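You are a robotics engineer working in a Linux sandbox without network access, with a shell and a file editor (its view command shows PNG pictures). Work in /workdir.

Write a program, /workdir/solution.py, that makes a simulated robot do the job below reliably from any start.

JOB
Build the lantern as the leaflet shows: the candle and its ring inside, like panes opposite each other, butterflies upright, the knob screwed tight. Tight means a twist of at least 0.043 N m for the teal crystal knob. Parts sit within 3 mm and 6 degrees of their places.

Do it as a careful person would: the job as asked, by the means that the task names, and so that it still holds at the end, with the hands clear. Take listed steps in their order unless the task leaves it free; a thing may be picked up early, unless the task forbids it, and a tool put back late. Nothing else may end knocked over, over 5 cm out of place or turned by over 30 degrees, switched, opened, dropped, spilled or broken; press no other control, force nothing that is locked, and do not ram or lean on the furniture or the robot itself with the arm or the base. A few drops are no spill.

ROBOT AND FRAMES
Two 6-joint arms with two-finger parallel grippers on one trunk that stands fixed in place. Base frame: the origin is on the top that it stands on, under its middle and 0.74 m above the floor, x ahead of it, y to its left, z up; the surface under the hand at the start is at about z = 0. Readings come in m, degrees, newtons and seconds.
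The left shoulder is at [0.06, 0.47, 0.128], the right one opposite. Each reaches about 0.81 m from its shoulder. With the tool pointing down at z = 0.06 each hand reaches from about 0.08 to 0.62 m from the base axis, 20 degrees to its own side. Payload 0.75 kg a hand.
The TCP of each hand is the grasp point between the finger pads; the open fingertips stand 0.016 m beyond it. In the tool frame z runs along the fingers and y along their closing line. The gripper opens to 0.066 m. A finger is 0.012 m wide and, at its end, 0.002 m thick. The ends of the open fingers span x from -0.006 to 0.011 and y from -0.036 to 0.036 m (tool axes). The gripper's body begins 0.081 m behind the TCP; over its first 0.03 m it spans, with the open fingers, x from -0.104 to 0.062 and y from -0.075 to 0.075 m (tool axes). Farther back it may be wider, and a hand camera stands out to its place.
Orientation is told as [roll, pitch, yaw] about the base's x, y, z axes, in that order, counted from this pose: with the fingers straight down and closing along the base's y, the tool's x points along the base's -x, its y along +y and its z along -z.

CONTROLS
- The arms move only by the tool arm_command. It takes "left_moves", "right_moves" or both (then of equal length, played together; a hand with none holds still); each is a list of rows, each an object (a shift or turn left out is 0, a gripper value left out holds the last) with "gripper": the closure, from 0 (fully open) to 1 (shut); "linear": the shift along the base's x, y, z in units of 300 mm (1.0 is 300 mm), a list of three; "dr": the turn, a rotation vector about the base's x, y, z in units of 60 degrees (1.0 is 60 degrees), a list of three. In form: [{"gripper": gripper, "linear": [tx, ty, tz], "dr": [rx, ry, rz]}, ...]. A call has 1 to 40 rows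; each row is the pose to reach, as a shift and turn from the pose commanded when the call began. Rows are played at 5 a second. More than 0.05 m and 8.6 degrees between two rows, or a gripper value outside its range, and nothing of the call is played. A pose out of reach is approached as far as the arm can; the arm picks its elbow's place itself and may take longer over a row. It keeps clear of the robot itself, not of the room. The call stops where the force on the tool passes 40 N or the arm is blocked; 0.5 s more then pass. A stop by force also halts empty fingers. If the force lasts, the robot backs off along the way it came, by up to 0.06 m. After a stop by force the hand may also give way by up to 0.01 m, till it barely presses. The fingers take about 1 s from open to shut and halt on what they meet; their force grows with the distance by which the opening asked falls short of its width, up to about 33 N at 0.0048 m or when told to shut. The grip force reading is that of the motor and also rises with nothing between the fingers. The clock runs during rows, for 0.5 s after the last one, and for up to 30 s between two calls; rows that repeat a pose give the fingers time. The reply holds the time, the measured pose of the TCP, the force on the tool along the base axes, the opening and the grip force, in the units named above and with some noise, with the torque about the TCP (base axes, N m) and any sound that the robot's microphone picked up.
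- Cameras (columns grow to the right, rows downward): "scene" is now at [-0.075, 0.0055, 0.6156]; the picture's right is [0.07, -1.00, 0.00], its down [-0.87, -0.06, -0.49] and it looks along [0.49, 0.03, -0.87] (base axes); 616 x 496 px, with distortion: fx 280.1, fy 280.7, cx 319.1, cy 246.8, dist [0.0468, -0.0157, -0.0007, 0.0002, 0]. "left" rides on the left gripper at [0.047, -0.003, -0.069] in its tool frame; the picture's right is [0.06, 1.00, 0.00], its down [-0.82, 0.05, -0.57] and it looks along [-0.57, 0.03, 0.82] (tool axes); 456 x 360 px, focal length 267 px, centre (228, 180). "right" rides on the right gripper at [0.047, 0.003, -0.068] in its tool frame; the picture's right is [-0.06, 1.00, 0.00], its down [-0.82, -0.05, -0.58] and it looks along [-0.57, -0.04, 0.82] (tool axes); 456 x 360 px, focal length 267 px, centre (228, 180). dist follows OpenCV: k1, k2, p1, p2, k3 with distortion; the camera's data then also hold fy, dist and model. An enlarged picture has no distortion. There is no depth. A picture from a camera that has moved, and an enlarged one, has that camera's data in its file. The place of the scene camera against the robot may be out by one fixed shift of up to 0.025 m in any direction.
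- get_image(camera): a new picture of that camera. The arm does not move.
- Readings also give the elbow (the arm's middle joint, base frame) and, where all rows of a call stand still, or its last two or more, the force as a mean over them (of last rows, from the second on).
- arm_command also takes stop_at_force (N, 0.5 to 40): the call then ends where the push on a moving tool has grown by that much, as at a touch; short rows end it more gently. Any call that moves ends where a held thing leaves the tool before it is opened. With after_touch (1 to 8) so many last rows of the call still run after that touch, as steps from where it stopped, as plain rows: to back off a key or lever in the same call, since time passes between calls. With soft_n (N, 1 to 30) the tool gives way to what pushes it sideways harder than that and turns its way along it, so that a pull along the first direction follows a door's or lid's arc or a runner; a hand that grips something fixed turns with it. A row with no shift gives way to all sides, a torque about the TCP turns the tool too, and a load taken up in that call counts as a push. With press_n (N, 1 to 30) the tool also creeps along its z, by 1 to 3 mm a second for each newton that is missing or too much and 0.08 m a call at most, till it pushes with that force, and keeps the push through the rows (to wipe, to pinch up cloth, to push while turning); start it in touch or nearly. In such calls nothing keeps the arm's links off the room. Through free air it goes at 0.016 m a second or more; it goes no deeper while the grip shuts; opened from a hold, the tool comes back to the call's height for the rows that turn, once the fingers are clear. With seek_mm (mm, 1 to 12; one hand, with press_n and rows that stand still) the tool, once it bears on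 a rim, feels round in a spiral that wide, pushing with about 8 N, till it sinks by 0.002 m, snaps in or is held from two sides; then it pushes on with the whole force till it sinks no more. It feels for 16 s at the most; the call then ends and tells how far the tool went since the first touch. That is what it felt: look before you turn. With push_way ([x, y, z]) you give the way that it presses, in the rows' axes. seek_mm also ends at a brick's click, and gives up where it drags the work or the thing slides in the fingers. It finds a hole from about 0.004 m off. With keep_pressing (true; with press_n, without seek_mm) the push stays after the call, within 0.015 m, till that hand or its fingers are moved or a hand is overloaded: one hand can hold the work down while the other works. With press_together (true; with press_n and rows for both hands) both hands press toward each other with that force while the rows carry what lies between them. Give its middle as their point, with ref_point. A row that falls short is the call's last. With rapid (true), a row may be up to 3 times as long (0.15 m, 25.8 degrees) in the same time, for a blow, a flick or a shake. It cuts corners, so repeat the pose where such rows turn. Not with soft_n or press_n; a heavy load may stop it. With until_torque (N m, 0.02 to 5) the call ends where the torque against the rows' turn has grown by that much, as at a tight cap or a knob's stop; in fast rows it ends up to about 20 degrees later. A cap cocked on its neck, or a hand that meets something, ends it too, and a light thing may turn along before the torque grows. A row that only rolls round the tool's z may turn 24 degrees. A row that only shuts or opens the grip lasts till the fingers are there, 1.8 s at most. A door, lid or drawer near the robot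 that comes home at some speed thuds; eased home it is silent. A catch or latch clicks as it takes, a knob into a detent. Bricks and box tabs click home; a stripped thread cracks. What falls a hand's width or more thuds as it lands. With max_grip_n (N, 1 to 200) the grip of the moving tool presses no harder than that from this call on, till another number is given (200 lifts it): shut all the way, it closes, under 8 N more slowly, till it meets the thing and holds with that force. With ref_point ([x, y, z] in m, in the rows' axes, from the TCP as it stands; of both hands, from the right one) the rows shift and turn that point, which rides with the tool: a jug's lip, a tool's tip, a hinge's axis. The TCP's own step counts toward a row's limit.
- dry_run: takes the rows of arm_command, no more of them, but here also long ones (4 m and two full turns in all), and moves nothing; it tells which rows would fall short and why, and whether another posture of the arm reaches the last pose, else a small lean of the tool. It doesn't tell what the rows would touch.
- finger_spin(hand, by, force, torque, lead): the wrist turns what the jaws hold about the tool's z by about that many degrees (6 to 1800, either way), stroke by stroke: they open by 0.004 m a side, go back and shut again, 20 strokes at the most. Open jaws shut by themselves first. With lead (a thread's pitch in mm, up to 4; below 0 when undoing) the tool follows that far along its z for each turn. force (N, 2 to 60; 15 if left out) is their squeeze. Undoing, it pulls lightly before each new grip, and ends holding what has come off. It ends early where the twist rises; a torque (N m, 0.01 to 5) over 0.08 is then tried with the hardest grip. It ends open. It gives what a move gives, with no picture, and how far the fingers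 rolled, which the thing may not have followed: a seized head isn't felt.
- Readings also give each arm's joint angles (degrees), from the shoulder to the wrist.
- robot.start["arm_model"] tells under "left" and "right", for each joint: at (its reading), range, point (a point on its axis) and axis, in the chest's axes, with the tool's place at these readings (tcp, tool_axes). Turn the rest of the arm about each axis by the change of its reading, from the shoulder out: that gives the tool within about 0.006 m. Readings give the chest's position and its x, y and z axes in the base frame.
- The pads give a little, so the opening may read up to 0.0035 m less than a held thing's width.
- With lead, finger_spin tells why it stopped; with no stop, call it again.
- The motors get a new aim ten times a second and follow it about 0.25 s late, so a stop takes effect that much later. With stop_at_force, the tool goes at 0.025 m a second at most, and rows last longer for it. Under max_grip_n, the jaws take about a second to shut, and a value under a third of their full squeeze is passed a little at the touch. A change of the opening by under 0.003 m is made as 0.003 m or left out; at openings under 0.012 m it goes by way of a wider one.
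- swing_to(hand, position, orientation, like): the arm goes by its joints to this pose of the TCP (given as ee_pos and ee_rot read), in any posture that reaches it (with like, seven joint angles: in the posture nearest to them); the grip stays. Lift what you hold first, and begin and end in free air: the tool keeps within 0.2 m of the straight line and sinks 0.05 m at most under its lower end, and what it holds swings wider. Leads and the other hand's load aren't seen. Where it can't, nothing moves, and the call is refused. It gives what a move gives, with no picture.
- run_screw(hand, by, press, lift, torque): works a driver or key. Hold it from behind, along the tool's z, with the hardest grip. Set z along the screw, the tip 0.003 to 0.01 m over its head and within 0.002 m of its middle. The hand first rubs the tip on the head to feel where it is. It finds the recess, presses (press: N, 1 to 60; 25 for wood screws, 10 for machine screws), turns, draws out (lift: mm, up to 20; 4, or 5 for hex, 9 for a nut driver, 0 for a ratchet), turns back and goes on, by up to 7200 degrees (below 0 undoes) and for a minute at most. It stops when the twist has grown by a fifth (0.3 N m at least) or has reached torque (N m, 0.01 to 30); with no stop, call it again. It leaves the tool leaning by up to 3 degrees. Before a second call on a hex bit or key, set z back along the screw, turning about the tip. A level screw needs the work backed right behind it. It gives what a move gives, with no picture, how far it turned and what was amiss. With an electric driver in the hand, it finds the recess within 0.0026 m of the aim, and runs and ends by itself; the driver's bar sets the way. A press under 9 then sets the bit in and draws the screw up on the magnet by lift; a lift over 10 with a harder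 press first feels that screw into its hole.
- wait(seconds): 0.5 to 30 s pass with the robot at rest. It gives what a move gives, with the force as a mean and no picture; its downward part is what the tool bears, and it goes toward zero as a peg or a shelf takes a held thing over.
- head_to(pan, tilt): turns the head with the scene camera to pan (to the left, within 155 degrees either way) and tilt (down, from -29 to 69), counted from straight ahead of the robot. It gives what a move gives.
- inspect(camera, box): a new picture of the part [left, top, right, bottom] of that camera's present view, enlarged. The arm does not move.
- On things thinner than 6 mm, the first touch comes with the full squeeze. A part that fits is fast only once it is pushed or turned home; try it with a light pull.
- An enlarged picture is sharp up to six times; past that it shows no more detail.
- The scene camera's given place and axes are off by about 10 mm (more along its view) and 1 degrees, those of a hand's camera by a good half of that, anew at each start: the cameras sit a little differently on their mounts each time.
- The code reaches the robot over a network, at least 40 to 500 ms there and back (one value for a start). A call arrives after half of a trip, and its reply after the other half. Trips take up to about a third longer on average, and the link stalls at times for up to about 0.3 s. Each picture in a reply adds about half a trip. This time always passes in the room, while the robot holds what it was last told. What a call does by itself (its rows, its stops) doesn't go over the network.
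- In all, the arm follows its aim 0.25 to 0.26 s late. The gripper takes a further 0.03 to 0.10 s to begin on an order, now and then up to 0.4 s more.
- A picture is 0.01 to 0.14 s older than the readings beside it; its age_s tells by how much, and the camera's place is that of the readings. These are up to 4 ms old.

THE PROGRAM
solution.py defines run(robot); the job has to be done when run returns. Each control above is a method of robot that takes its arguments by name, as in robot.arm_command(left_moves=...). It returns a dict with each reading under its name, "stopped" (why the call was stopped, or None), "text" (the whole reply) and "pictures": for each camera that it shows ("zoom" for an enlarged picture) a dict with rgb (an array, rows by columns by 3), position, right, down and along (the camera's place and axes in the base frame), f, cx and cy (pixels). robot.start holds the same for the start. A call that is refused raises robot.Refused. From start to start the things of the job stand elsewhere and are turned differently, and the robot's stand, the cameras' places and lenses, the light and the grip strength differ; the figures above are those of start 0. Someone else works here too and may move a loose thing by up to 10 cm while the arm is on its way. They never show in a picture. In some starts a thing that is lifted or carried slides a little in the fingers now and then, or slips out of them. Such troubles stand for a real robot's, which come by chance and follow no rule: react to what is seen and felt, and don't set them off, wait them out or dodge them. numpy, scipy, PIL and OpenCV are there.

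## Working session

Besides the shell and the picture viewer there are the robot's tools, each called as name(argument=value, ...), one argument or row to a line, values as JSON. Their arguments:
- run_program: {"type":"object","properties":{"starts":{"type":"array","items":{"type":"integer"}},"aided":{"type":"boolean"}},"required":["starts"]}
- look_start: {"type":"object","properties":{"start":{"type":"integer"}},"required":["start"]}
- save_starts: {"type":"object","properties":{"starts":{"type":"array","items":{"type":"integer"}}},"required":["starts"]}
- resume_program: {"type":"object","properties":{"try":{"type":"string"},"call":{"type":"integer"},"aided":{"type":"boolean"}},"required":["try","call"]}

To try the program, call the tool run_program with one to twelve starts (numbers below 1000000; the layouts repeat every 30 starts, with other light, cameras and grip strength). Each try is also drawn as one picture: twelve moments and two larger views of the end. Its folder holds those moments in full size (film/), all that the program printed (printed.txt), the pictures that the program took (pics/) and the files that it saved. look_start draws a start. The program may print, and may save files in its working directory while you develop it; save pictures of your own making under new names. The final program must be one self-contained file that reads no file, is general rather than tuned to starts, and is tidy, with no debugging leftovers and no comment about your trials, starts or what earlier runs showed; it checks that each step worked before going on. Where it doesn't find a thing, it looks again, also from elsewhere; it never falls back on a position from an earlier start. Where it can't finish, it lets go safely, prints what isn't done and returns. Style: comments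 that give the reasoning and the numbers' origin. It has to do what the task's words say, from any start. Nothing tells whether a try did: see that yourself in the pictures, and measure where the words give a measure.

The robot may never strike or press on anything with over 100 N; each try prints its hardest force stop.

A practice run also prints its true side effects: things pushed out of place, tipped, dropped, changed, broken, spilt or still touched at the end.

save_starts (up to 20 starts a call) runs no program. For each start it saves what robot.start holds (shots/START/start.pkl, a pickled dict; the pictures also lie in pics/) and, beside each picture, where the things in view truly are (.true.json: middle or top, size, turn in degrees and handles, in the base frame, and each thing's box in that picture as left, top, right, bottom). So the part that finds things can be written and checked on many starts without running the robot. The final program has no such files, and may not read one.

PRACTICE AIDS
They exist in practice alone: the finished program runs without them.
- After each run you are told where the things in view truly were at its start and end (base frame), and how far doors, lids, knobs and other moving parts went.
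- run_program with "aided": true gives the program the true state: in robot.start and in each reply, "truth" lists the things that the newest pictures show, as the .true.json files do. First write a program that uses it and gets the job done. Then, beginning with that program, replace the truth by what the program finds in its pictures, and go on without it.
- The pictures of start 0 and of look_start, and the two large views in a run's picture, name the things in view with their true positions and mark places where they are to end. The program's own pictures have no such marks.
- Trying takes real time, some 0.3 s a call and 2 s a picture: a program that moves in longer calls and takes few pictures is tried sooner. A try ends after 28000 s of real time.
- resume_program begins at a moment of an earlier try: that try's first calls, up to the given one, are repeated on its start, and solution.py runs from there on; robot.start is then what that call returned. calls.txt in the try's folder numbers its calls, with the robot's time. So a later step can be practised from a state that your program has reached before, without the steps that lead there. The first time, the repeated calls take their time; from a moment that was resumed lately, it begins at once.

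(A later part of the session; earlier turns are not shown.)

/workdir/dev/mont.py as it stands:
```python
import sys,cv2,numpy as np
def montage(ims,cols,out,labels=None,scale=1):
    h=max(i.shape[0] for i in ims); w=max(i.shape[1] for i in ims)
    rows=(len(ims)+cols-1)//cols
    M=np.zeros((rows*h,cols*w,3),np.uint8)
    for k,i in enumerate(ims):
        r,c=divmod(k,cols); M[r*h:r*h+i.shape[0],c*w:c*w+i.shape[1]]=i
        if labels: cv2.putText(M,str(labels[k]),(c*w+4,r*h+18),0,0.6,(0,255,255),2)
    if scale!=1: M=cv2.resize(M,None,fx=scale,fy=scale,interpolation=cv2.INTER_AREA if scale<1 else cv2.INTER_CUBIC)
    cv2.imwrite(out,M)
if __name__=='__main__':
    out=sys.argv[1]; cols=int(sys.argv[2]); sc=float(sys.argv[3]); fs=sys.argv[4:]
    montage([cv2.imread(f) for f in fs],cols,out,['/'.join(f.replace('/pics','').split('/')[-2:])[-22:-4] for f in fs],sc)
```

```bash
cd /workdir && n=$(grep "== butter" runs/034_start8/log.txt | tail -1 | awk '{print $1}'); dev/L 034_start8 $n 2000 | head -75; echo; n=$(grep "== teal" runs/034_start12/log.txt | head -1 | awk '{print $1}'); dev/L 034_start12 $n 2000 | head -45
```

```text
734 register v134 0.74 1.0 -0.9 -0.3 | -0.1 0.1 -0.1 az 62
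734 stands_at butterfly pane True 0.78 -0.4 -1.1 1.8 | -0.6 0.3 1.3
734 == butterfly pane right cost 0.22 tilt 10 from (298.3 -188.8 13.2) to (308.7 -28.4 28.0) q [ 59 27 73 2 72 -50]
736 eye_up v135 0.83 -0.4 -0.3 -0.1 | 0.1 -0.4 0 TRUE(1.4 -1.8 0.2) t0
740 line_up True 0.1 -1.0 4.0 | 0 -0.1 -0.1
743 picked -0.1 -0.6 -0.6 | 0.1 -0.2 0 open 2.0
749 register v136 0.75 0.6 -0.5 -0.3 | -0.2 0.2 -0.2 az 52
752 register v137 0.77 -0.2 -0.2 -0.2 | 0 0 0.2 az 129
752 gauge 0.80 1.2 0 -16.0 | -2.0 -0.3 -0.3 TRUE(0.8 -2.7 -1.2) t3
761 line_up True 0.2 0.1 3.3 | -0.2 -0.1 0
766 lower 93 -0.7 0.2 93.8 | 0 0 0.1
767 register v138 0.76 0.5 -0.9 -0.5 | -0.2 0.1 -0.2 az 52
767 gauge 0.88 -0.1 -0.3 0.2 | 0 0.2 0.2 TRUE(0.9 -2.5 -1.0) t0
767 seen_off [94. 0.8 0.2]
773 lower 5 -1.4 -1.5 3.6 | 0.1 0.1 -0.1
775 lower -1 -0.8 -0.1 0.7 | 0.3 0 -0.2
775 enter butterfly pane True
779 register v139 0.76 0.6 -0.7 -0.2 | -0.2 0.2 -0.3 az 34
779 stands_at butterfly pane True 0.84 -0.2 -0.9 1.6 | -0.9 0.9 1.4
779 == teal pane right cost 1.21 tilt 17 from (345.8 -189.3 14.7) to (255.1 3.1 28.1) q [ 75 27 75 -20 69 60]
781 eye_up v140 0.69 -0.1 0.2 0.7 | -0.1 0 -0.4 TRUE(1.5 -2.0 -0.6) t0
783 eye_up v141 0.69 -0.2 0.1 0.2 | -0.1 0 0 TRUE(1.7 -2.1 -0.7) t0
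785 line_up True 0.1 -0.9 2.5 | -0.2 0.2 0
788 picked 0.6 -1.2 1.3 | -0.1 0 0 open 2.0
793 register v142 0.75 -0.2 -1.3 0.1 | -0.4 0.3 -0.3 az 96
796 register v143 0.68 1.5 -0.7 0 | 0.1 -0.2 -0.1 az 45
796 gauge 0.92 -0.2 -0.2 -1.1 | 0 -0.5 0.2 TRUE(1.6 -1.9 -1.1) t1
807 line_up False -0.8 0.2 7.1 | 0.3 0.1 -0.2
807 enter teal pane False
810 register v144 0.77 -0.3 -1.3 0 | -0.4 0.3 -0.3 az 96
813 register v145 0.68 1.3 -0.7 0.2 | 0.1 -0.2 -0.1 az 45
813 gauge 0.91 0 0 -0.1 | 0 0 -0.1 TRUE(1.5 -2.1 -0.6) t1
822 line_up False 0.6 1.9 10.3 | 0.8 -0.2 -0.2
822 enter teal pane False
825 register v146 0.76 -0.3 -1.4 0.1 | -0.4 0.2 -0.3 az 96
828 register v147 0.67 1.0 -0.5 0.2 | 0.1 -0.1 -0.1 az 45
828 gauge 0.82 0.3 0.1 -0.1 | 0 0 0.1 TRUE(0.6 -2.5 -1.2) t0
837 line_up False 0.9 1.2 8.2 | 0.4 -0.2 -0.2
837 enter teal pane False
840 register v148 0.78 0.1 -1.1 0.1 | -0.4 0.2 -0.3 az 96
843 register v149 0.70 1.1 -0.7 0.3 | 0.1 -0.1 -0.1 az 44
843 gauge 0.86 -0.3 -0.2 -0.2 | 0.1 0 0 TRUE(1.6 -2.1 -0.6) t0
852 line_up False 0.2 2.7 14.0 | 0.9 -0.2 -0.3
852 enter teal pane False
855 register v150 0.75 -0.3 -1.3 -0.1 | -0.4 0.2 -0.4 az 96
858 register v151 0.69 1.5 -0.8 0.1 | 0 -0.3 -0.1 az 44
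858 gauge 0.93 0.1 -0.2 0.4 | 0.1 0.1 0 TRUE(1.0 -2.2 -0.9) t1
867 line_up False 0 0.7 8.0 | 0.3 0 0.1
867 enter teal pane False
870 register v152 0.78 -0.2 -1.2 0.3 | -0.4 0.2 -0.3 az 96
873 register v153 0.69 1.4 -0.8 0.1 | 0.1 -0.2 -0.1 az 44
873 gauge 0.92 -0.2 -0.1 -0.3 | -0.1 0 -0.1 TRUE(1.5 -2.2 -1.4) t0
882 line_up False 0.5 0.7 9.1 | 0.2 -0.1 -0.3
882 enter teal pane False
883 PRINT Trying again, as the teal pane does not go in. @ persist/advance/insert
887 register v154 0.73 -0.3 -1.2 0 | -0.4 0.2 -0.3 az 96
889 register v155 0.69 1.3 -0.8 0.3 | 0.1 -0.2 -0.1 az 45
889 gauge 0.88 0.2 0.2 0 | 0 0 0.1 TRUE(0.8 -2.4 -1.0) t3
897 line_up False 0.7 1.4 13.1 | 0.7 -0.2 -0.4
897 enter teal pane False
900 register v156 0.74 -0.1 -1.4 0.4 | -0.4 0.2 -0.3 az 96
903 register v157 0.68 1.1 -0.8 0.4 | 0.1 -0.1 -0.1 az 45
903 gauge 0.91 -0.3 0 0.2 | 0 -0.1 0 TRUE(1.6 -1.9 -1.0) t1
911 line_up False 0.8 1.8 10.5 | 0.7 -0.2 -0.4
911 enter teal pane False
914 register v158 0.77 -0.1 -1.3 0.1 | -0.4 0.2 -0.4 az 96
917 register v159 0.69 1.3 -0.8 0.3 | 0.1 -0.1 -0.1 az 45
917 gauge 0.92 0.1 0.2 0 | 0 0.1 0 TRUE(0.7 -2.2 -1.2) t1
926 line_up False 0.6 1.6 10.4 | 0.5 -0.1 -0.2
926 enter teal pane False
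929 register v160 0.75 -0.4 -1.2 0.2 | -0.4 0.2 -0.3 az 96
932 register v161 0.69 1.3 -0.5 0.2 | 0 -0.2 -0.1 az 45
932 gauge 0.93 -0.1 -0.2 -0.2 | 0 0.1 0.1 TRUE(0.7 -1.9 -0.9) t1
941 line_up False 0.7 3.0 11.0 | 0.8 -0.2 0
941 enter teal pane False

614 register v104 0.72 1.0 0.2 0.7 | 0 0.2 -0.2 az 52
614 stands_at butterfly pane True 0.68 0.4 1.5 1.3 | 1.9 0.8 -2.0
614 == teal pane right cost 1.21 tilt 17 from (294.2 -176.5 15.5) to (252.6 10.7 27.3) q [ 72 26 74 -13 71 64]
616 eye_up v105 0.80 -0.3 0.2 0 | -0.1 0.3 -0.2 TRUE(1.3 -2.3 -0.6) t0
618 eye_up v106 0.77 -0.2 0.2 0 | -0.1 0.2 -0.2 TRUE(1.4 -2.5 -0.6) t0
624 line_up True 0 -1.7 3.5 | -0.1 -0.3 0.1
627 picked -1.0 0.9 -1.7 | -0.2 0.2 0.1 open 1.8
631 register v107 0.73 0.7 0.1 -0.9 | -0.1 0 -0.1 az 97
633 register v108 0.71 1.3 0.8 -0.3 | 0 -0.1 -0.3 az 63
633 gauge 0.89 -1.1 -0.3 -0.7 | 0 -0.1 0.4 TRUE(3.4 -0.6 -0.4) t2
643 line_up False 0.2 3.7 15.7 | 0.9 -0.1 -0.5
643 enter teal pane False
646 register v109 0.74 0.7 0 -1.0 | -0.1 0.1 -0.1 az 97
648 register v110 0.69 1.4 0.8 -0.3 | 0 -0.1 -0.3 az 62
648 gauge 0.91 0.3 0 0.1 | 0 -0.2 0 TRUE(3.8 -0.1 -1.0) t1
658 line_up False -1.6 3.0 14.2 | 0.9 0.1 -0.1
658 enter teal pane False
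661 register v111 0.73 0.7 0.1 -0.8 | -0.1 0 -0.1 az 97
663 register v112 0.71 1.5 0.7 -0.3 | 0 -0.2 -0.2 az 62
663 gauge 0.91 -0.5 -0.1 -0.3 | -0.1 0.2 0 TRUE(3.2 -0.6 -0.7) t1
671 line_up False 0.9 1.0 15.1 | 0.7 -0.2 -0.6
671 enter teal pane False
674 register v113 0.73 0.8 -0.1 -0.8 | -0.1 0.1 -0.1 az 96
676 register v114 0.70 1.4 0.7 -0.3 | 0 -0.1 -0.2 az 63
676 gauge 0.92 0.2 0.1 0.1 | -0.1 -0.1 -0.1 TRUE(3.2 -0.7 -0.4) t0
684 line_up False 0.1 0.5 13.1 | 0.7 -0.1 -0.6
684 enter teal pane False
687 register v115 0.75 0.8 -0.1 -0.6 | -0.1 0.1 -0.1 az 97
689 register v116 0.68 1.3 0.6 -0.4 | 0 -0.1 -0.2 az 62
689 gauge 0.91 -0.1 -0.1 -0.2 | -0.1 0.1 0.1 TRUE(3.7 -0.7 -0.1) t1
697 line_up False -0.3 0.8 13.7 | 0.6 -0.1 -0.3
697 enter teal pane False
700 register v117 0.74 0.7 0.4 -0.8 | -0.1 0.1 -0.1 az 96
702 register v118 0.69 1.5 0.8 -0.4 | 0 -0.2 -0.3 az 62
702 gauge 0.90 0 0 0.2 | 0 0.1 0.1 TRUE(3.4 -0.2 -0.4) t1
710 line_up False 0.7 1.7 14.8 | 0.8 -0.1 -0.3
710 enter teal pane False
711 PRINT Trying again, as the teal pane does not go in. @ persist/advance/insert
715 register v119 0.70 0.8 0.1 -0.9 | -0.1 0 -0.1 az 96
717 register v120 0.70 1.4 0.8 -0.3 | 0 -0.2 -0.2 az 63
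717 gauge 0.91 0.1 -0.2 0.2 | 0.2 -0.2 -0.2 TRUE(3.5 -0.2 -0.8) t3
725 line_up False 0.1 0.6 13.4 | 0.5 0 -0.1
725 enter teal pane False
728 register v121 0.75 0.7 0 -1.0 | -0.1 0 -0.1 az 97
730 register v122 0.69 1.3 0.8 -0.1 | 0 -0.2 -0.3 az 62
```

```bash
cd /workdir && sed -n '793,826p' runs/034_start8/calls.txt | cut -c1-200; grep -c TEXT runs/034_start8/log.txt; for r in runs/03[134]_start*; do grep -H "== teal" $r/log.txt | head -1 | cut -c6-150 | sed 's/log.txt://; s/  */ /g'; done
```

```text
793 1741.9 s inspect
794 1747.0 s arm_command
795 1748.2 s arm_command
796 1748.5 s inspect
797 1753.8 s arm_command
798 1755.0 s arm_command
799 1756.7 s arm_command
800 1758.3 s arm_command
801 1759.8 s arm_command
802 1761.4 s arm_command
803 1762.9 s arm_command
804 1764.5 s arm_command
805 1766.1 s arm_command
806 1767.6 s arm_command
807 1769.2 s arm_command
808 1771.2 s arm_command
809 1772.9 s arm_command
810 1773.2 s inspect
811 1778.3 s arm_command
812 1779.4 s arm_command
813 1779.7 s inspect
814 1785.0 s arm_command
815 1786.1 s arm_command
816 1787.7 s arm_command
817 1789.4 s arm_command
818 1791.0 s arm_command
819 1792.6 s arm_command
820 1794.1 s arm_command
821 1795.7 s arm_command
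822 1797.3 s arm_command
823 1799.2 s arm_command
824 1801.0 s arm_command
825 1801.2 s inspect
826 1806.3 s arm_command
1
031_start0/ 397 725 1034 == teal pane right cost 0.42 tilt 12 from (392.4 -190.3 14.0) to (328.3 -27.4 27.7) q [ 54 27 72 10 70 -54
031_start1/ 627 1138 1651 == teal pane right cost 0.44 tilt 12 from (303.5 -187.8 14.0) to (268.7 2.3 27.4) q [ 70 28 72 -12 74 57]
031_start10/ 405 848 1099 == teal pane right cost 1.53 tilt 24 from (440.9 -192.1 14.0) to (269.2 3.6 28.1) q [ 74 25 79 -24 62 69]
031_start11/ 400 762 1097 == teal pane right cost 0.43 tilt 12 from (296.5 -189.8 14.0) to (267.0 1.8 27.2) q [ 70 28 71 -11 73 54]
031_start13/ 415 734 1036 == teal pane right cost 0.33 tilt 12 from (447.4 -235.9 14.0) to (299.9 -33.4 27.4) q [ 66 24 78 -15 70 5
031_start18/ 445 857 1228 == teal pane right cost 0.45 tilt 12 from (302.7 -185.0 14.0) to (269.3 2.3 27.5) q [ 70 28 70 -13 76 59]
031_start20/ 369 692 965 == teal pane right cost 0.42 tilt 12 from (295.0 -186.6 14.0) to (326.2 -27.6 27.2) q [ 55 28 71 8 72 -5
031_start26/ 396 768 1119 == teal pane right cost 0.48 tilt 12 from (293.2 -190.3 14.0) to (268.7 2.9 27.4) q [ 70 29 70 -11 72 57]
031_start5/ 435 885 1239 == teal pane right cost 0.46 tilt 12 from (345.5 -191.2 14.0) to (269.7 2.8 27.6) q [ 70 28 70 -11 72 59]
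031_start7/ 423 877 1213 == teal pane right cost 0.39 tilt 12 from (348.1 -186.9 14.0) to (323.6 -28.3 27.7) q [ 56 27 73 6 72 -54
033_start15/ 407 857 1220 == teal pane right cost 0.28 tilt 10 from (300.9 -191.7 15.5) to (252.7 3.1 27.4) q [71 28 71 -8 75 58]
033_start16/ 479 955 1334 == teal pane right cost 1.68 tilt 24 from (443.4 -189.7 13.8) to (378.0 -26.4 27.5) q [ 46 30 70 20 67 -6
033_start20/ 384 763 1075 == teal pane right cost 0.28 tilt 10 from (294.8 -185.5 14.1) to (253.9 2.9 27.9) q [ 70 28 70 -10 75 58]
033_start22/ 502 896 1277 == teal pane right cost 1.66 tilt 24 from (445.2 -187.5 14.6) to (378.4 -28.3 27.3) q [ 46 30 70 22 69 -6
033_start23/ 696 1280 1939 == teal pane right cost 0.25 tilt 10 from (294.6 -195.9 15.2) to (254.3 2.7 27.5) q [70 27 71 -6 74 56]
033_start29/ 443 815 1127 == teal pane right cost 0.28 tilt 10 from (395.8 -184.1 14.4) to (253.4 2.2 27.5) q [ 72 28 71 -13 75 56]
033_start3/ 466 985 1390 == teal pane right cost 0.27 tilt 10 from (291.6 -189.0 14.2) to (253.5 3.2 27.6) q [70 28 70 -8 74 59]
033_start6/ 439 802 1146 == teal pane right cost 0.28 tilt 10 from (292.5 -189.3 13.9) to (253.4 4.2 27.8) q [71 28 70 -8 74 54]
033_start9/ 948 1871 3189 == teal pane right cost 1.21 tilt 17 from (298.3 -194.4 16.8) to (255.0 4.5 27.6) q [ 72 26 74 -13 71 66]
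034_start1/1189 2282 2843 == teal pane right cost 0.26 tilt 10 from (303.4 -187.1 14.9) to (255.1 2.4 27.6) q [ 71 28 71 -10 76 59]
034_start12/ 614 1192 1557 == teal pane right cost 1.21 tilt 17 from (294.2 -176.5 15.5) to (252.6 10.7 27.3) q [ 72 26 74 -13 71 64
034_start14/ 439 916 1165 == teal pane right cost 0.29 tilt 10 from (292.1 -187.6 13.7) to (253.8 3.0 27.4) q [ 71 29 70 -11 74 58]
034_start16/ 502 1120 1419 == teal pane right cost 1.21 tilt 17 from (441.9 -189.6 14.7) to (256.9 1.3 27.6) q [ 73 26 75 -16 70 63]
034_start17/ 393 866 1025 == teal pane right cost 0.20 tilt 10 from (294.2 -201.1 14.1) to (307.0 -28.9 27.6) q [ 56 26 74 12 71 -4
034_start19/ 471 916 1135 == teal pane right cost 0.24 tilt 10 from (292.4 -188.5 15.0) to (253.3 1.3 27.2) q [71 27 72 -9 73 61]
034_start2/ 449 971 1223 == teal pane right cost 0.27 tilt 10 from (291.3 -194.2 13.6) to (254.6 1.9 27.4) q [71 28 70 -6 73 61]
034_start22/ 430 882 1118 == teal pane right cost 0.27 tilt 10 from (397.6 -188.6 15.2) to (254.4 2.2 27.6) q [70 28 70 -8 76 61]
034_start24/ 440 972 1186 == teal pane right cost 0.26 tilt 10 from (292.7 -191.0 15.7) to (252.8 0.2 27.2) q [ 73 28 70 -12 72 58]
034_start4/ 454 928 1158 == teal pane right cost 0.24 tilt 10 from (300.0 -193.0 13.5) to (256.6 -1.8 27.9) q [69 27 72 -5 75 56]
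034_start8/ 779 1712 2056 == teal pane right cost 1.21 tilt 17 from (345.8 -189.3 14.7) to (255.1 3.1 28.1) q [ 75 27 75 -20 69 60]
034_start9/ 478 1035 1280 == teal pane right cost 1.24 tilt 17 from (299.5 -192.6 15.8) to (259.7 5.4 27.6) q [ 72 27 72 -13 73 69]
```

View /workdir/runs/034_start12/film.png

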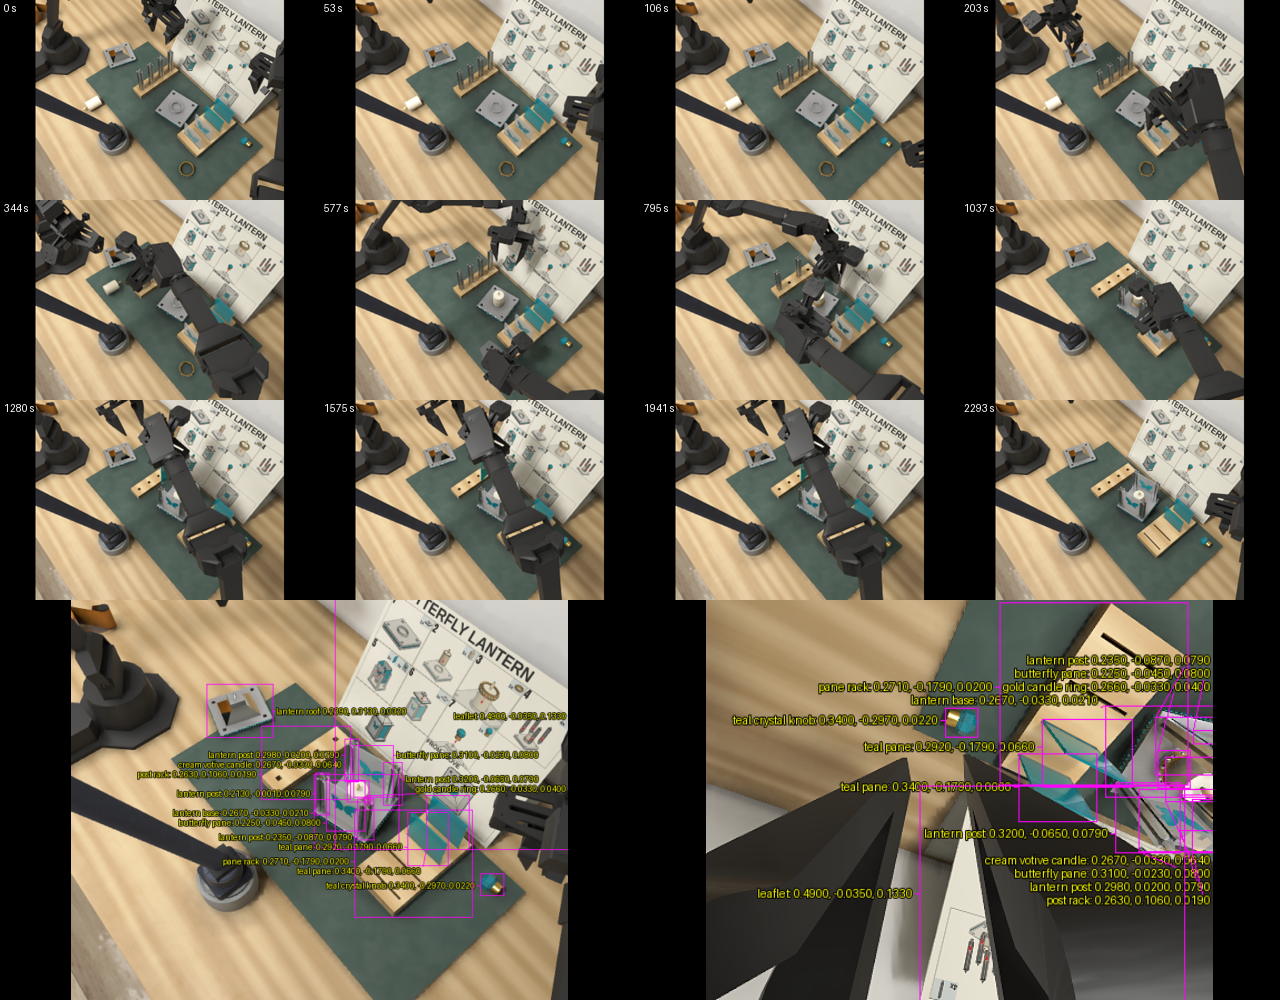

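```bash
cd /workdir && grep -h "confirm knob" runs/034_start24/log.txt | cut -c1-120; n=$(grep "== knob" runs/034_start24/log.txt | head -1 | awk '{print $1}'); dev/L 034_start24 $n 2000 | grep -v PRINT | head -24; echo; n=$(grep "== knob" runs/034_start16/log.txt | head -1 | awk '{print $1}'); dev/L 034_start16 $n 2000 | head -22; echo;  n=$(grep "== candle" runs/034_start8/log.txt | head -1 | awk '{print $1}'); dev/L 034_start8 $n 420 | grep -v register | head -50
```

```text
  87   213  262 confirm knob (260.9 -352.7 21.5) t89.9 TRUE(6.1 0.7 0.5) t90 v36 19.9s
538 register v99 0.80 1.8 -0.8 0.4 | 0.1 0 -0.2 az -77
538 stands_at roof True 0.85 0.2 -0.4 0.3 | -0.1 -0.2 0
538 == knob right cost 0.52 tilt 45 from (263.3 -335.9 21.5) to (263.8 -41.8 179.9) q [ 52 4 98 40 53 -73]
541 eye_up v100 0.91 0.5 -0.2 0.3 | 0 0 -0.1 TRUE(5.7 0.9 0.2) t90
547 line_up False -3.0 -15.9 16.0 | 0.1 0.1 0.2
549 == knob right cost 0.56 tilt 55 from (263.8 -336.1 21.8) to (263.8 -41.8 179.9) q [ 49 3 105 56 50 -88]
551 eye_up v101 0.91 -0.2 0.2 0.2 | 0 0 0.3 TRUE(5.8 0.7 0) t90
553 eye_up v102 0.89 0.2 0 0.1 | 0 0 -0.2 TRUE(5.6 0.7 -0.2) t90
555 eye_up v103 0.89 0 -0.4 0.1 | 0 0 0 TRUE(5.7 1.1 -0.3) t90
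562 line_up False -1.2 -15.3 16.3 | 0.2 -0.6 0.4
564 == knob right cost 0.62 tilt -55 from (263.8 -336.3 22.2) to (263.8 -41.8 179.9) q [ 49 3 105 56 50 91]
567 eye_up v104 0.90 -0.3 0.6 0.3 | 0 0 -0.1 TRUE(6.0 0.5 -0.5) t90
569 eye_up v105 0.89 -0.4 -0.2 0.1 | 0 0 0 TRUE(6.4 0.7 -0.6) t90
571 eye_up v106 0.88 0.2 -0.1 0.1 | 0 0 0 TRUE(6.2 0.8 -0.7) t90
578 line_up False -0.8 -15.9 16.3 | -0.1 2.4 2.1
580 == knob right cost 0.69 tilt -66 from (263.3 -336.0 22.7) to (263.8 -41.8 179.9) q [ 46 4 111 74 51 74]
582 eye_up v107 0.90 0 0.1 0.1 | 0 0 0 TRUE(6.3 0.7 -0.8) t90
584 eye_up v108 0.91 -0.1 -0.3 0 | 0 0 0 TRUE(6.4 1.0 -0.7) t90
586 eye_up v109 0.91 0.2 0.2 0.1 | 0 0 0 TRUE(6.2 0.8 -0.8) t90
593 line_up False -0.8 -14.6 15.9 | 0.4 3.0 0.5
595 == knob right cost 0.71 tilt 66 from (263.4 -336.0 22.7) to (263.8 -41.8 179.9) q [ 46 4 111 74 51 -105]
598 eye_up v110 0.88 0.3 -0.3 -0.1 | 0 0 0.1 TRUE(5.9 1.2 -0.7) t90
600 eye_up v111 0.89 0.2 0 -0.2 | 0 0 0 TRUE(5.7 1.1 -0.5) t90
602 eye_up v112 0.88 0 0 -0.1 | 0 0 0 TRUE(5.7 1.2 -0.4) t90

788 register v136 0.83 0.1 -0.4 0.1 | 0.1 -0.1 -0.1 az -77
788 stands_at roof True 0.87 0.2 -0.2 0.1 | 0 -0.1 0
788 == knob right cost 0.79 tilt -66 from (476.6 -293.1 21.4) to (267.4 -41.4 180.3) q [ 44 4 112 77 52 72]
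791 eye_up v137 0.87 -0.1 0.3 0.3 | 0 0 0 TRUE(1.4 -0.2 0.3) t90
793 line_up True -2.3 0 2.9 | 0 0.2 -0.2
796 picked 0 0.8 -2.5 | 0 -0.4 -0.4 open 25.9
801 register v138 0.79 -0.1 0.9 0.4 | 0.3 -0.1 0.1 az 113
803 register v139 0.72 0.5 0 -0.1 | 0.3 -0.1 0.1 az 53
803 gauge 0.78 0.9 0 -1.3 | -1.1 0.3 -0.6 TRUE(1.7 0.2 -0.3) t0
815 line_up True 0 0.1 2.9 | 0.1 0.1 0
817 lower -1 0.4 0.4 0.1 | 0.2 0 0.2
818 register v140 0.77 -0.1 2.3 0.7 | 0.6 -0.1 -0.3 az 114
818 gauge 0.85 -0.1 -0.3 -0.7 | -0.5 -0.1 0.4 TRUE(2.3 0.3 0.2) t1
818 seen_off [-0.5 0.3 0.4]
818 enter knob True
822 register v141 0.80 -0.1 0.9 -0.1 | 0 -0.1 -0.2 az 114
822 stands_at knob True 0.86 0.2 -0.2 -0.1 | -0.5 -0.3 0.6
828 eye_up v142 0.78 0.1 0.3 0 | 0 0 0.3 TRUE(1.5 1.1 -0.3) t0
830 line_up True -0.3 -0.7 3.9 | -0.3 0.3 0.2
834 twist (None, 0.07, 0.0263, 139)
840 twist (None, 0.05, 0.0266, 139)
846 twist (None, 0.06, 0.0266, 139)

103 eye_up v38 0.82 1.2 0.6 0 | 0.1 0 -0.4 TRUE(-0.2 -2.6 0) t0
103 == candle left cost 0.43 tilt -24 from (90.7 51.0 2.4) to (266.2 -39.4 28.0) q [-74 31 78 23 54 128]
106 eye_up v39 0.89 0.7 3.5 -1.9 | 3.3 -1.1 -0.5 TRUE(0.6 -3.1 0) t0
108 line_up True 0.5 1.2 2.5 | 0.2 0.1 0.1
111 picked -1.3 0.1 0.3 | 0 0.1 0.2 open 36.6
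123 gauge 0.85 0 1.7 0.8 | 1.4 -1.5 -1.4 TRUE(1.0 -2.5 -1.0) t2
134 line_up True 0.3 0.7 5.2 | -0.1 -0.2 -0.2
138 lower -1 0.3 0.2 0.7 | 0.1 -0.3 -0.3
139 gauge 0.77 0.4 -0.8 4.4 | -0.4 0.3 0.2 TRUE(0.2 -3.1 -5.5) t0
139 seen_off [5. 0.9 0.3]
139 enter candle False
146 gauge 0.84 0.5 -0.5 0.4 | 0.4 0.6 -0.1 TRUE(0.5 -1.6 -1.1) t0
152 line_up True 0.1 -0.2 3.1 | 0 0.1 0
155 lower -1 0.1 -1.0 5.3 | -0.6 -0.1 0.1
155 enter candle False
161 gauge 0.87 0.1 -0.2 0.1 | -0.2 0.1 0.3 TRUE(0.6 -2.4 -0.9) t1
168 line_up True -0.5 0 4.4 | 0 0.1 0.5
171 lower -1 -0.1 -0.3 1.2 | -0.1 0 0.5
172 gauge 0.74 -0.5 -0.2 3.9 | 0 1.0 0.2 TRUE(0.1 -1.8 -5.6) t0
172 seen_off [5.1 0.9 1. ]
172 enter candle False
178 gauge 0.87 -0.3 0 -0.3 | -0.1 0.1 0.2 TRUE(0.3 -2.4 -1.3) t0
185 line_up True 0 0.4 6.1 | -0.1 0 0
189 lower -1 0.6 -0.6 0.7 | -0.3 -0.3 -0.2
190 gauge 0.73 -0.6 -0.1 4.5 | 0 1.5 0.3 TRUE(0 -2.2 -5.7) t0
190 seen_off [5.2 1. 1.2]
190 enter candle False
196 gauge 0.87 -0.1 0.3 0 | 0.2 0.6 0.3 TRUE(0.4 -1.6 -0.8) t0
201 line_up True -0.3 0 4.2 | -0.1 0.1 0
204 lower -1 0.8 -0.7 4.9 | -0.2 -0.3 -0.1
205 press -1.1 1.3 -5.1 | 0.1 0.4 0.2
206 gauge 0.71 -0.9 0.1 5.2 | 0.1 1.5 0.2 TRUE(-0.2 -2.7 -5.5) t0
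206 seen_off [5. 1. 1.6]
206 enter candle False
212 gauge 0.88 -0.2 0.1 0.9 | 0.2 0.1 -0.2 TRUE(0.2 -1.8 -0.8) t0
218 line_up True -0.2 0.2 3.9 | 0 0.2 0.2
221 lower -1 0.3 -0.6 5.3 | -0.1 -0.1 -0.2
221 enter candle False
222 PRINT Trying again, as the candle does not go in. @ persist/advance/insert
229 line_up True -0.1 -0.7 4.5 | -0.1 0 -0.1
236 lower -3 -0.1 -1.4 1.3 | -0.3 0.1 0.2
239 eye_up v56 0.89 -1.4 -0.1 -0.2 | 0 0 0.2 TRUE(1.0 -3.0 0.2) t0
239 == candle left cost 0.46 tilt -35 from (90.0 54.3 0.3) to (266.2 -39.4 28.0) q [-77 29 87 39 45 112]
241 eye_up v57 0.94 1.2 -1.5 -0.2 | -2.2 -1.6 -2.2 TRUE(0.9 -2.8 0.4) t0
243 line_up True 3.1 1.6 4.1 | 0 0.1 0.1
246 picked -0.8 0.2 -0.4 | 0.1 0.2 0.2 open 36.6
254 gauge 0.83 -0.7 1.1 0.7 | 0.4 0.2 -0.4 TRUE(0.4 -2.7 -1.0) t0
265 line_up True 0.1 0.2 3.1 | 0.3 -0.1 0.1
268 lower -1 0.4 0 4.4 | 0.1 -0.5 0
269 press -0.8 1.3 -4.5 | -0.2 0.8 0.2
```

```bash
cd /workdir && dev/L 034_start1 100 620 | grep -v "register\|gauge" | head -70; grep -c "line_up False" runs/034_start*/log.txt
```

```text
101 picked 0.3 0.8 1.2 | 0.1 0.3 0.1 open 47.2
103 lower -3 0 -0.4 -0.6 | -0.1 0.2 -0.2
106 eye_up v38 0.80 -0.2 -0.5 -0.5 | 0 0 -2.2 TRUE(-5.8 -2.5 0.5) t0
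106 == candle left cost 0.17 tilt 24 from (101.0 101.4 8.1) to (264.8 -40.5 27.5) q [-68 26 85 0 44 -9]
109 eye_up v39 0.91 0.6 -0.9 0.4 | 0 -0.1 2.1 TRUE(-5.7 -0.4 -0.1) t0
115 line_up True -0.2 0.9 3.8 | -0.2 0.1 0.2
118 picked 1.2 -0.6 0.7 | -0.3 -0.1 0.1 open 36.5
136 line_up True -0.1 -0.2 2.4 | -0.2 -0.1 -0.1
139 lower -1 0.1 -0.8 4.5 | -0.5 -0.2 -0.2
140 press -0.7 1.4 -3.9 | 0.4 0.2 -0.1
141 seen_off [-0.1 0.2 0.2]
141 enter candle True
145 stands_at candle True 0.82 0.9 -1.1 0.5 | 0 -0.1 -0.7
145 == ring right cost 0.04 tilt 10 from (107.8 -106.4 7.9) to (264.8 -40.5 33.5) q [ 64 22 94 0 54 -10]
149 eye_up v44 0.77 0.3 -0.1 0.2 | 0 0 0.3 TRUE(-6.1 -1.5 0) t0
153 line_up True 0.2 -0.4 4.7 | 0.1 0.1 -0.2
157 PRINT Trying again, as the fingers missed the ring. @ persist/advance/fetch/pick/pick/close_on
157 == ring right cost 0.08 tilt 17 from (108.1 -106.5 8.0) to (264.8 -40.5 33.5) q [ 63 18 101 1 44 -12]
159 eye_up TROUBLE v45 0.21
159 PRINT Trying again, as the ring is not where it should be. @ persist/advance/fetch/pick/pick/reach_for/eye_up/eye_up
175 confirm ring (125.9 -198.0 13.7) t0.0 TRUE(-6.9 -1.0 0.3) t0 v50
175 == ring right cost 0.09 tilt 0 from (125.9 -198.0 7.7) to (264.8 -40.5 33.5) q [64 28 83 -1 69 36]
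179 eye_up v51 0.84 -0.4 0.2 0.2 | 0 0 -0.1 TRUE(-6.5 -1.2 0) t0
181 line_up True -0.7 -0.1 3.7 | 0.1 0 0
184 picked 0.3 -0.6 -0.5 | -0.1 0 -0.1 open 48.0
202 line_up True -0.2 -0.3 5.8 | 0.1 0.1 0
207 lower 32 -0.7 -0.7 32.1 | -0.2 0.1 -0.2
208 seen_off [31.7 1. 0.3]
210 lower 5 -0.7 0.3 5.8 | 0 -0.1 0
212 lower -1 -0.9 0 0.5 | 0 -0.1 0
212 enter ring True
217 stands_at ring True 0.75 -0.5 0.7 0.3 | 0.2 -0.2 -0.4
217 == post left cost 0.06 tilt 17 from (350.2 92.5 17.0) to (298.0 12.1 14.5) q [-59 21 83 -9 59 18]
220 eye_up v56 0.58 0.7 0 0.2 | 0 0 0 TRUE(-5.9 -2.2 -0.2) t0
222 line_up True -0.8 -0.4 3.7 | 0 0 -0.2
225 picked -0.7 -1.1 -2.7 | 0.1 0 -0.5 open 15.3
248 line_up True 0 1.1 4.8 | 0 -0.2 0
251 lower -1 0.4 -0.5 12.0 | -0.6 -0.6 -0.2
251 enter post False
272 line_up True -1.0 -0.2 4.2 | 0 0.1 0.1
277 lower -1 0.9 -0.8 0.6 | -0.1 0.2 -0.1
278 seen_off [0.4 4. 2.5]
278 enter post True
283 stands_at post True 0.66 0.1 -0.8 -0.5 | 0.1 0.1 11.4
283 == post left cost 0.48 tilt 24 from (255.0 92.1 17.2) to (317.5 -73.7 14.5) q [-61 35 62 -10 60 16]
285 eye_up v63 0.86 -1.7 0.5 0.2 | 0 0.1 0.3 TRUE(-5.3 -1.7 -0.4) t0
287 line_up True -1.3 -0.4 3.4 | 0.3 0.1 0.2
290 picked 0.5 -0.5 -0.7 | 0 0.1 0.1 open 15.3
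308 line_up True 0.1 -0.4 3.5 | -0.1 -0.1 -0.1
313 lower -1 -0.1 -0.5 0.6 | 0.1 0.2 -0.1
314 seen_off [0.8 0.8 0.3]
314 enter post True
318 stands_at post True 0.57 -0.8 0.2 -0.6 | 0.1 -0.1 11.8
318 == post left cost 0.03 tilt 10 from (301.3 92.9 17.3) to (212.2 -7.4 14.6) q [-70 22 80 -4 67 5]
320 eye_up v68 0.87 0.2 -1.4 0 | 0 -0.1 0.5 TRUE(-5.5 -2.4 -0.4) t0
326 line_up True -1.0 -1.0 5.0 | 0 -0.1 0.1
329 picked -0.1 0.3 1.0 | -0.2 0 0 open 15.3
353 line_up True -0.8 0.4 4.4 | 0 -0.1 -0.1
358 lower -1 -0.3 -0.6 0 | -0.1 -0.1 -0.2
359 seen_off [0.3 0.6 0.1]
359 enter post True
363 stands_at post True 0.78 0.3 0.5 -0.5 | 0.5 -0.4 0
363 == post right cost 0.23 tilt 24 from (205.5 90.1 17.4) to (231.6 -93.2 14.5) q [ 57 3 112 20 50 -58]
366 eye_up v73 0.88 -0.3 1.3 -0.5 | 0.3 0 0.5 TRUE(-5.2 -2.6 0.1) t0
376 line_up True 0.7 -2.1 0.5 | -0.5 0 0.1
379 picked -1.3 -1.0 -1.0 | -0.1 0.6 0.2 open 15.2
394 line_up True -0.4 0 5.1 | 0 -0.1 0.1
397 lower -1 1.1 2.9 12.6 | 0.9 0 -0.5
397 enter post False
406 line_up True 0.5 0.2 3.0 | -0.1 -0.1 0.2
runs/034_start1/log.txt:0
runs/034_start12/log.txt:49
runs/034_start14/log.txt:0
runs/034_start16/log.txt:0
runs/034_start17/log.txt:0
runs/034_start19/log.txt:0
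runs/034_start2/log.txt:0
runs/034_start22/log.txt:0
runs/034_start24/log.txt:8
runs/034_start4/log.txt:0
runs/034_start8/log.txt:48
runs/034_start9/log.txt:0
```

```bash
cd /workdir && dev/L 034_start1 379 470 | head -42; echo ...; dev/L 034_start1 800 1100 | grep -v register | grep -B12 -A3 "enter post True" | head -30;  echo; dev/L 034_start16 846 920 | head -30; echo; dev/L 034_start16 100 600 | grep -B5 -A3 PRINT | head -40
```

```text
379 picked -1.3 -1.0 -1.0 | -0.1 0.6 0.2 open 15.2
382 register v74 0.79 -0.2 -0.6 0.5 | -0.1 -0.1 0.2 az 98
384 register v75 0.81 -0.1 0.9 1.4 | -0.1 0 -0.2 az 96
384 gauge 0.80 0 -3.4 0.4 | -0.5 0.5 -2.1 TRUE(-6.3 0.7 -0.2) t0
394 line_up True -0.4 0 5.1 | 0 -0.1 0.1
397 lower -1 1.1 2.9 12.6 | 0.9 0 -0.5
397 enter post False
400 register v76 0.80 -0.1 -0.2 0.5 | -0.2 0 0.2 az 98
402 register v77 0.84 0.1 0.8 1.7 | 0 -0.1 -0.1 az 96
402 gauge 0.80 0.1 -1.5 -0.1 | -0.9 -0.1 -1.6 TRUE(-5.3 1.1 0.7) t1
406 line_up True 0.5 0.2 3.0 | -0.1 -0.1 0.2
408 lower -1 0.9 3.3 12.5 | 0.6 0 -0.1
408 enter post False
411 register v78 0.79 0 -0.4 0.7 | -0.2 0 0.1 az 98
413 register v79 0.84 0 0.5 1.3 | 0 -0.1 0 az 97
413 gauge 0.82 0.4 -1.2 0.1 | -0.6 -0.3 -1.3 TRUE(-5.7 1.3 -0.1) t1
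419 line_up True -0.5 -0.1 4.6 | 0.1 0.2 -0.1
422 lower -1 1.0 4.7 12.3 | 1.2 0.4 -0.8
422 enter post False
425 register v80 0.79 0 -0.3 0.5 | -0.2 -0.1 0.1 az 98
427 register v81 0.83 0 0.7 1.5 | -0.1 0 -0.2 az 96
427 gauge 0.79 0.3 -4.3 0.3 | -1.8 -0.3 -0.8 TRUE(-5.3 2.4 0.7) t1
431 line_up True -0.2 0.2 3.4 | -0.1 0.1 -0.2
433 lower -1 1.5 1.5 14.2 | 0.5 -0.4 -0.2
433 enter post False
436 register v82 0.78 0 -0.5 0.3 | -0.1 -0.1 0.2 az 98
438 register v83 0.85 0 0.6 1.1 | 0 -0.1 0 az 97
438 gauge 0.79 0 0.6 0.3 | 0.3 -0.1 -0.4 TRUE(-5.6 2.6 -0.1) t0
448 line_up True -0.4 0.4 4.7 | 0 0.1 0.1
451 lower -1 -0.2 4.0 12.7 | 1.1 0.1 -0.2
451 enter post False
454 register v84 0.80 -0.1 -0.4 0.5 | -0.2 0 0.2 az 98
456 register v85 0.81 0.5 -0.4 0.5 | 0 -0.3 -0.2 az 150
456 gauge 0.62 0.2 -5.5 -0.2 | -2.7 -0.2 -0.5 TRUE(-5.4 4.2 -0.3) t1
460 line_up True 0.1 0.4 3.3 | 0.1 0 -0.2
463 lower -1 0.3 5.3 12.4 | 1.0 0 -0.3
463 enter post False
464 PRINT Trying again, as the post does not go in. @ persist/advance/insert
468 register v86 0.81 -0.4 -0.2 0.3 | -0.2 0 0.1 az 98
470 register v87 0.81 -0.1 0.7 1.5 | -0.1 0 -0.1 az 97
470 gauge 0.75 0.8 1.3 0.2 | 0.1 -0.6 0.1 TRUE(-5.4 3.3 0.5) t1
...

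846 twist (None, 0.06, 0.0266, 139)
852 twist (None, 0.06, 0.0266, 139)
858 twist (None, 0.05, 0.0266, 139)
864 twist (None, 0.03, 0.0266, 139)
870 twist (None, 0.02, 0.0266, 139)
876 PRINT Trying again, as the fingers missed the knob. @ persist/advance/screw/close_on
878 eye_up v143 0.68 -0.1 -1.2 -2.0 | -0.5 1.0 0.9 TRUE(1.3 0.2 -3.4) t0
880 line_up True 0.1 0.5 4.0 | 0.1 0 0
884 twist (None, 0.11, 0.0266, 137)
889 TEXT ['stopped in row 3 (right hand): the torque grew by the amount asked; the commanded pose is now the measured one']
890 twist (9, 08, 0.0274, -122)
895 PRINT Trying again, as the fingers missed the knob. @ persist/advance/screw/close_on
897 eye_up v144 0.66 0 0.1 -0.1 | 0 0 -1.2 TRUE(1.3 0.1 -4.2) t0
899 eye_up v145 0.76 -0.1 -0.1 -2.5 | 0.2 -0.5 0.1 TRUE(1.5 0.2 -1.7) t0
901 eye_up v146 0.76 -0.4 0 -0.2 | 0 0 0.4 TRUE(2.0 0.3 -1.5) t0
904 line_up True 0.2 -0.8 2.5 | 0.1 0 -0.1
907 TEXT ['stopped in row 3 (right hand): the torque grew by the amount asked; the commanded pose is now the measured one']
908 twist (4, 03, 0.027, -126)
912 TEXT ['stopped in row 3 (right hand): the torque grew by the amount asked; the commanded pose is now the measured one']
913 twist (5, 01, 0.0274, -120)
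917 register v147 0.88 -0.9 -0.8 -0.3 | -0.2 -0.1 -0.2 az -37
917 stands_at knob True 0.89 0.1 -0.1 0.2 | 0.5 0.7 0.2
917 PRINT The lantern is built and its knob is tight. @
919 done

123 picked 0 -0.9 1.6 | 0 -0.1 0.2 open 47.2
125 lower -3 0.7 -2.2 -0.5 | -0.3 0.1 0.1
128 eye_up v40 0.84 1.6 -1.6 -0.4 | 0.1 0 -2.3 TRUE(2.4 0.6 0.4) t0
128 == candle left cost 0.22 tilt 24 from (217.1 115.9 8.2) to (266.6 -41.6 27.6) q [-68 28 84 -1 42 13]
131 eye_up TROUBLE v41 0.28
131 PRINT Trying again, as the candle is not where it should be. @ persist/advance/fetch/pick/pick/reach_for/eye_up/eye_up
143 confirm candle (296.9 155.6 44.9) t0.0 TRUE(3.1 -0.6 0.1) t0 v46
143 == candle left cost 0.21 tilt 17 from (296.9 155.5 8.4) to (266.6 -41.6 27.6) q [-70 31 76 7 53 -8]
145 eye_up v47 0.92 -0.4 -0.1 -0.2 | -0.2 0 -0.1 TRUE(3.5 -0.6 0.4) t0
--
564 line_up True 0.4 0.4 1.0 | -0.1 0 0
568 lower 93 -1.8 2.1 93.5 | 0 0.1 0.3
569 register TROUBLE the lantern is not where it was
569 seen_off TROUBLE the lantern is not where it was
569 enter TROUBLE the lantern is not where it was
570 PRINT Trying again, as the lantern is not where it was. @ persist/advance/insert/enter/seen_off/watch/register
585 confirm base (267.4 -41.2 20.8) t0.1 TRUE(1.6 0.2 0.2) t0 v109
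591 register v110 0.80 -0.5 -0.1 -0.9 | 0 0 0.3 az 90
593 register v111 0.68 0.5 -0.3 -0.4 | -0.1 -0.2 0.2 az 44
```

```bash
cd /workdir && python -c "
import cv2
im=cv2.imread('runs/034_start24/film.png'); cv2.imwrite('/tmp/a.png',np.vstack([im[400:600],im[600:]]) if 0 else im[400:])" ; cat dev/vt.py; ls -la runs/*/state.pkl | awk '{print $9}' | tr '\n' ' ' | sed 's/runs.//g; s/.state.pkl//g'; sed -n '868,877p' runs/034_start16/calls.txt
```

```text
# helpers for looking at fits
import sys,glob,pickle,time
sys.path.insert(0,'/workdir/dev')
from mont import montage
exec(''.join(open(f).read() for f in sorted(glob.glob('/workdir/src/[a-y]_*.py'))))
np.set_printoptions(precision=2,suppress=True,linewidth=170)
def load(n): return pickle.load(open(glob.glob('/workdir/runs/%03d_*'%n)[0]+'/state.pkl','rb'))
def fe(a,b):
    e=difference(a,b); return '%5.1f %5.1f %5.1f |%5.1f %5.1f %5.1f'%(*(e[:3]/MM),*(e[3:]/DEG))
def draw(v,items,crop=True,n=450,hid=True):
    P=[]
    for sh,T,col in items:
        p,_=sh.edges(T,v.eye)
        if hid and v.free is not None: p=p[v.sees(p)]
        P.append((v.project(p)[0],col))
    a=np.vstack([p for p,_ in P]); a=a[((a>0)&(a<v.size)).all(1)]
    if crop and len(a): c=(a.min(0)+a.max(0))/2; w=(a.max(0)-a.min(0)).max()*0.58+4
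    else: c=v.size/2; w=v.size[0]/2
    s=n/2/w; M=np.array([[s,0,n/2-s*c[0]],[0,s,n/2-s*c[1]]])
    im=cv2.warpAffine(np.ascontiguousarray(v.rgb[...,::-1]),M,(n,n),flags=cv2.INTER_CUBIC)
    for p,col in P:
        for u in np.clip(p@M[:,:2].T+M[:,2],-99,2000): cv2.circle(im,(int(u[0]*16),int(u[1]*16)),16,col,-1,cv2.LINE_AA,4)
    return im
RED=(0,0,255);GRN=(0,255,0);BLU=(255,80,0)
def loadr(name): return pickle.load(open(glob.glob('/workdir/runs/'+name)[0]+'/state.pkl','rb'))
SHAPES={s.name:s for s in globals().values() if isinstance(s,Shape)}
TRUE={'lantern base':'base','cream votive candle':'candle','gold candle ring':'ring','lantern post':'post','butterfly pane':'pane','teal pane':'pane','lantern roof':'roof','teal crystal knob':'knob','post rack':'post rack','pane rack':'pane rack','green project board':'board'}
class FakeRobot:
    def __init__(s,i=0): s.start=pickle.load(open('/workdir/shots/%d/start.pkl'%i,'rb'))
_FB=Bench(FakeRobot())
def setarms(b,d,err=True):
    for k,a in enumerate(b.arms):
        if err: a.errors=d['err'][k]
        a.mount=d['mount'][k]; T=a.forward(d['q'][k]); a.commanded=T
        a.readings[a.side+'_ee_pos']=T[:3,3]; a.readings[a.side+'_ee_rot']=Rotation.from_matrix((T@pointing(0,0))[:3,:3]).as_euler('xyz',degrees=True); a.readings[a.side+'_opening']=d['open'][k]
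def mkview(d,b=None,err=True):
    b=b or _FB; setarms(b,d,err)
    a=b.arms[d['side']=='right']; C=a.read_pose()@a.mount
    v=View(dict(rgb=cv2.imdecode(d['png'],1),f=d['f'],cx=d['cx'],cy=d['cy'],position=C[:3,3],right=C[:3,0],down=C[:3,1],along=C[:3,2]),a,[s for a in b.arms for s in a.solids()]); v.d=d
    if err: v.camera=d['T']
    return v
def setcall(b,st,n):
    for c in st['calls'][:n]: b.arms[0].readings.update(c[3])
def truths(st):
    T={}
    for d in st['views']:
        for t in d['truth'] or []: T[t['name'],tuple(t['centre'])]=t
    return list(T.values())
def mkbench(d,cls=None):
    b=(cls or globals().get('Builder',Finder))(FakeRobot()); b.surveyed=True
    for t,r in zip(b.things,d['things']):
        t.shape,t.pose=SHAPES[r[1]],r[2]
        if len(r)>3: t.on=None if r[3] is None else b.things[r[3]]; t.lost=r[4]
    for k,a in enumerate(b.arms):
        a.errors=d['err'][k]; a.mount=d['mount'][k]; T=a.forward(d['q'][k]); a.commanded=T
        a.readings[a.side+'_ee_pos']=T[:3,3]; a.readings[a.side+'_ee_rot']=Rotation.from_matrix((T@pointing(0,0))[:3,:3]).as_euler('xyz',degrees=True); a.readings[a.side+'_opening']=d['open'][k]
        if d['load'][k]: a.load=b.things[d['load'][k][0]]; a.in_hand=d['load'][k][1]
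    return b
_mkb=mkbench
def mkbench(d,cls=None):
    b=_mkb(d,cls)
    if len(d['things'])<len(b.things) and b.board.pose is not None:
        for rack,y,parts in zip(b.racks,(125,-155),(b.posts,b.panes)):
            rack.pose,rack.on,rack.lost=b.board.pose@shift(.05,y*MM,.008),b.board,False
            for p in parts:
                if p.on is b.board: p.on=rack
    return b
009_start22 010_start22 013_start22 014_start22 015_start22 016_start22 017_start22 018_start22 019_start22 020_start22 021_start22 022_start22 023_start22 024_start22 025_start22 026_start22 027_start0 028_start10 028_start12 028_start13 028_start26 028_start4 028_start5 028_start6 028_start8 029_start35 029_start36 029_start38 029_start40 029_start42 029_start43 029_start48 029_start56 030_start0 030_start10 030_start11 030_start20 030_start7 030_start9 031_start0 031_start10 031_start11 031_start12 031_start13 031_start18 031_start20 031_start26 031_start5 031_start7 031_start9 033_start15 033_start16 033_start20 033_start22 033_start23 033_start29 033_start3 033_start6 034_start14 034_start16 034_start17 034_start2 034_start22 034_start24 034_start9 868 1904.1 s arm_command
869 1908.9 s arm_command
870 1912.5 s arm_command
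871 1914.3 s arm_command
872 1919.2 s arm_command
873 1922.7 s arm_command
874 1925.5 s arm_command
875 1927.2 s arm_command
876 1929.4 s arm_command
877 1931.0 s arm_command
```

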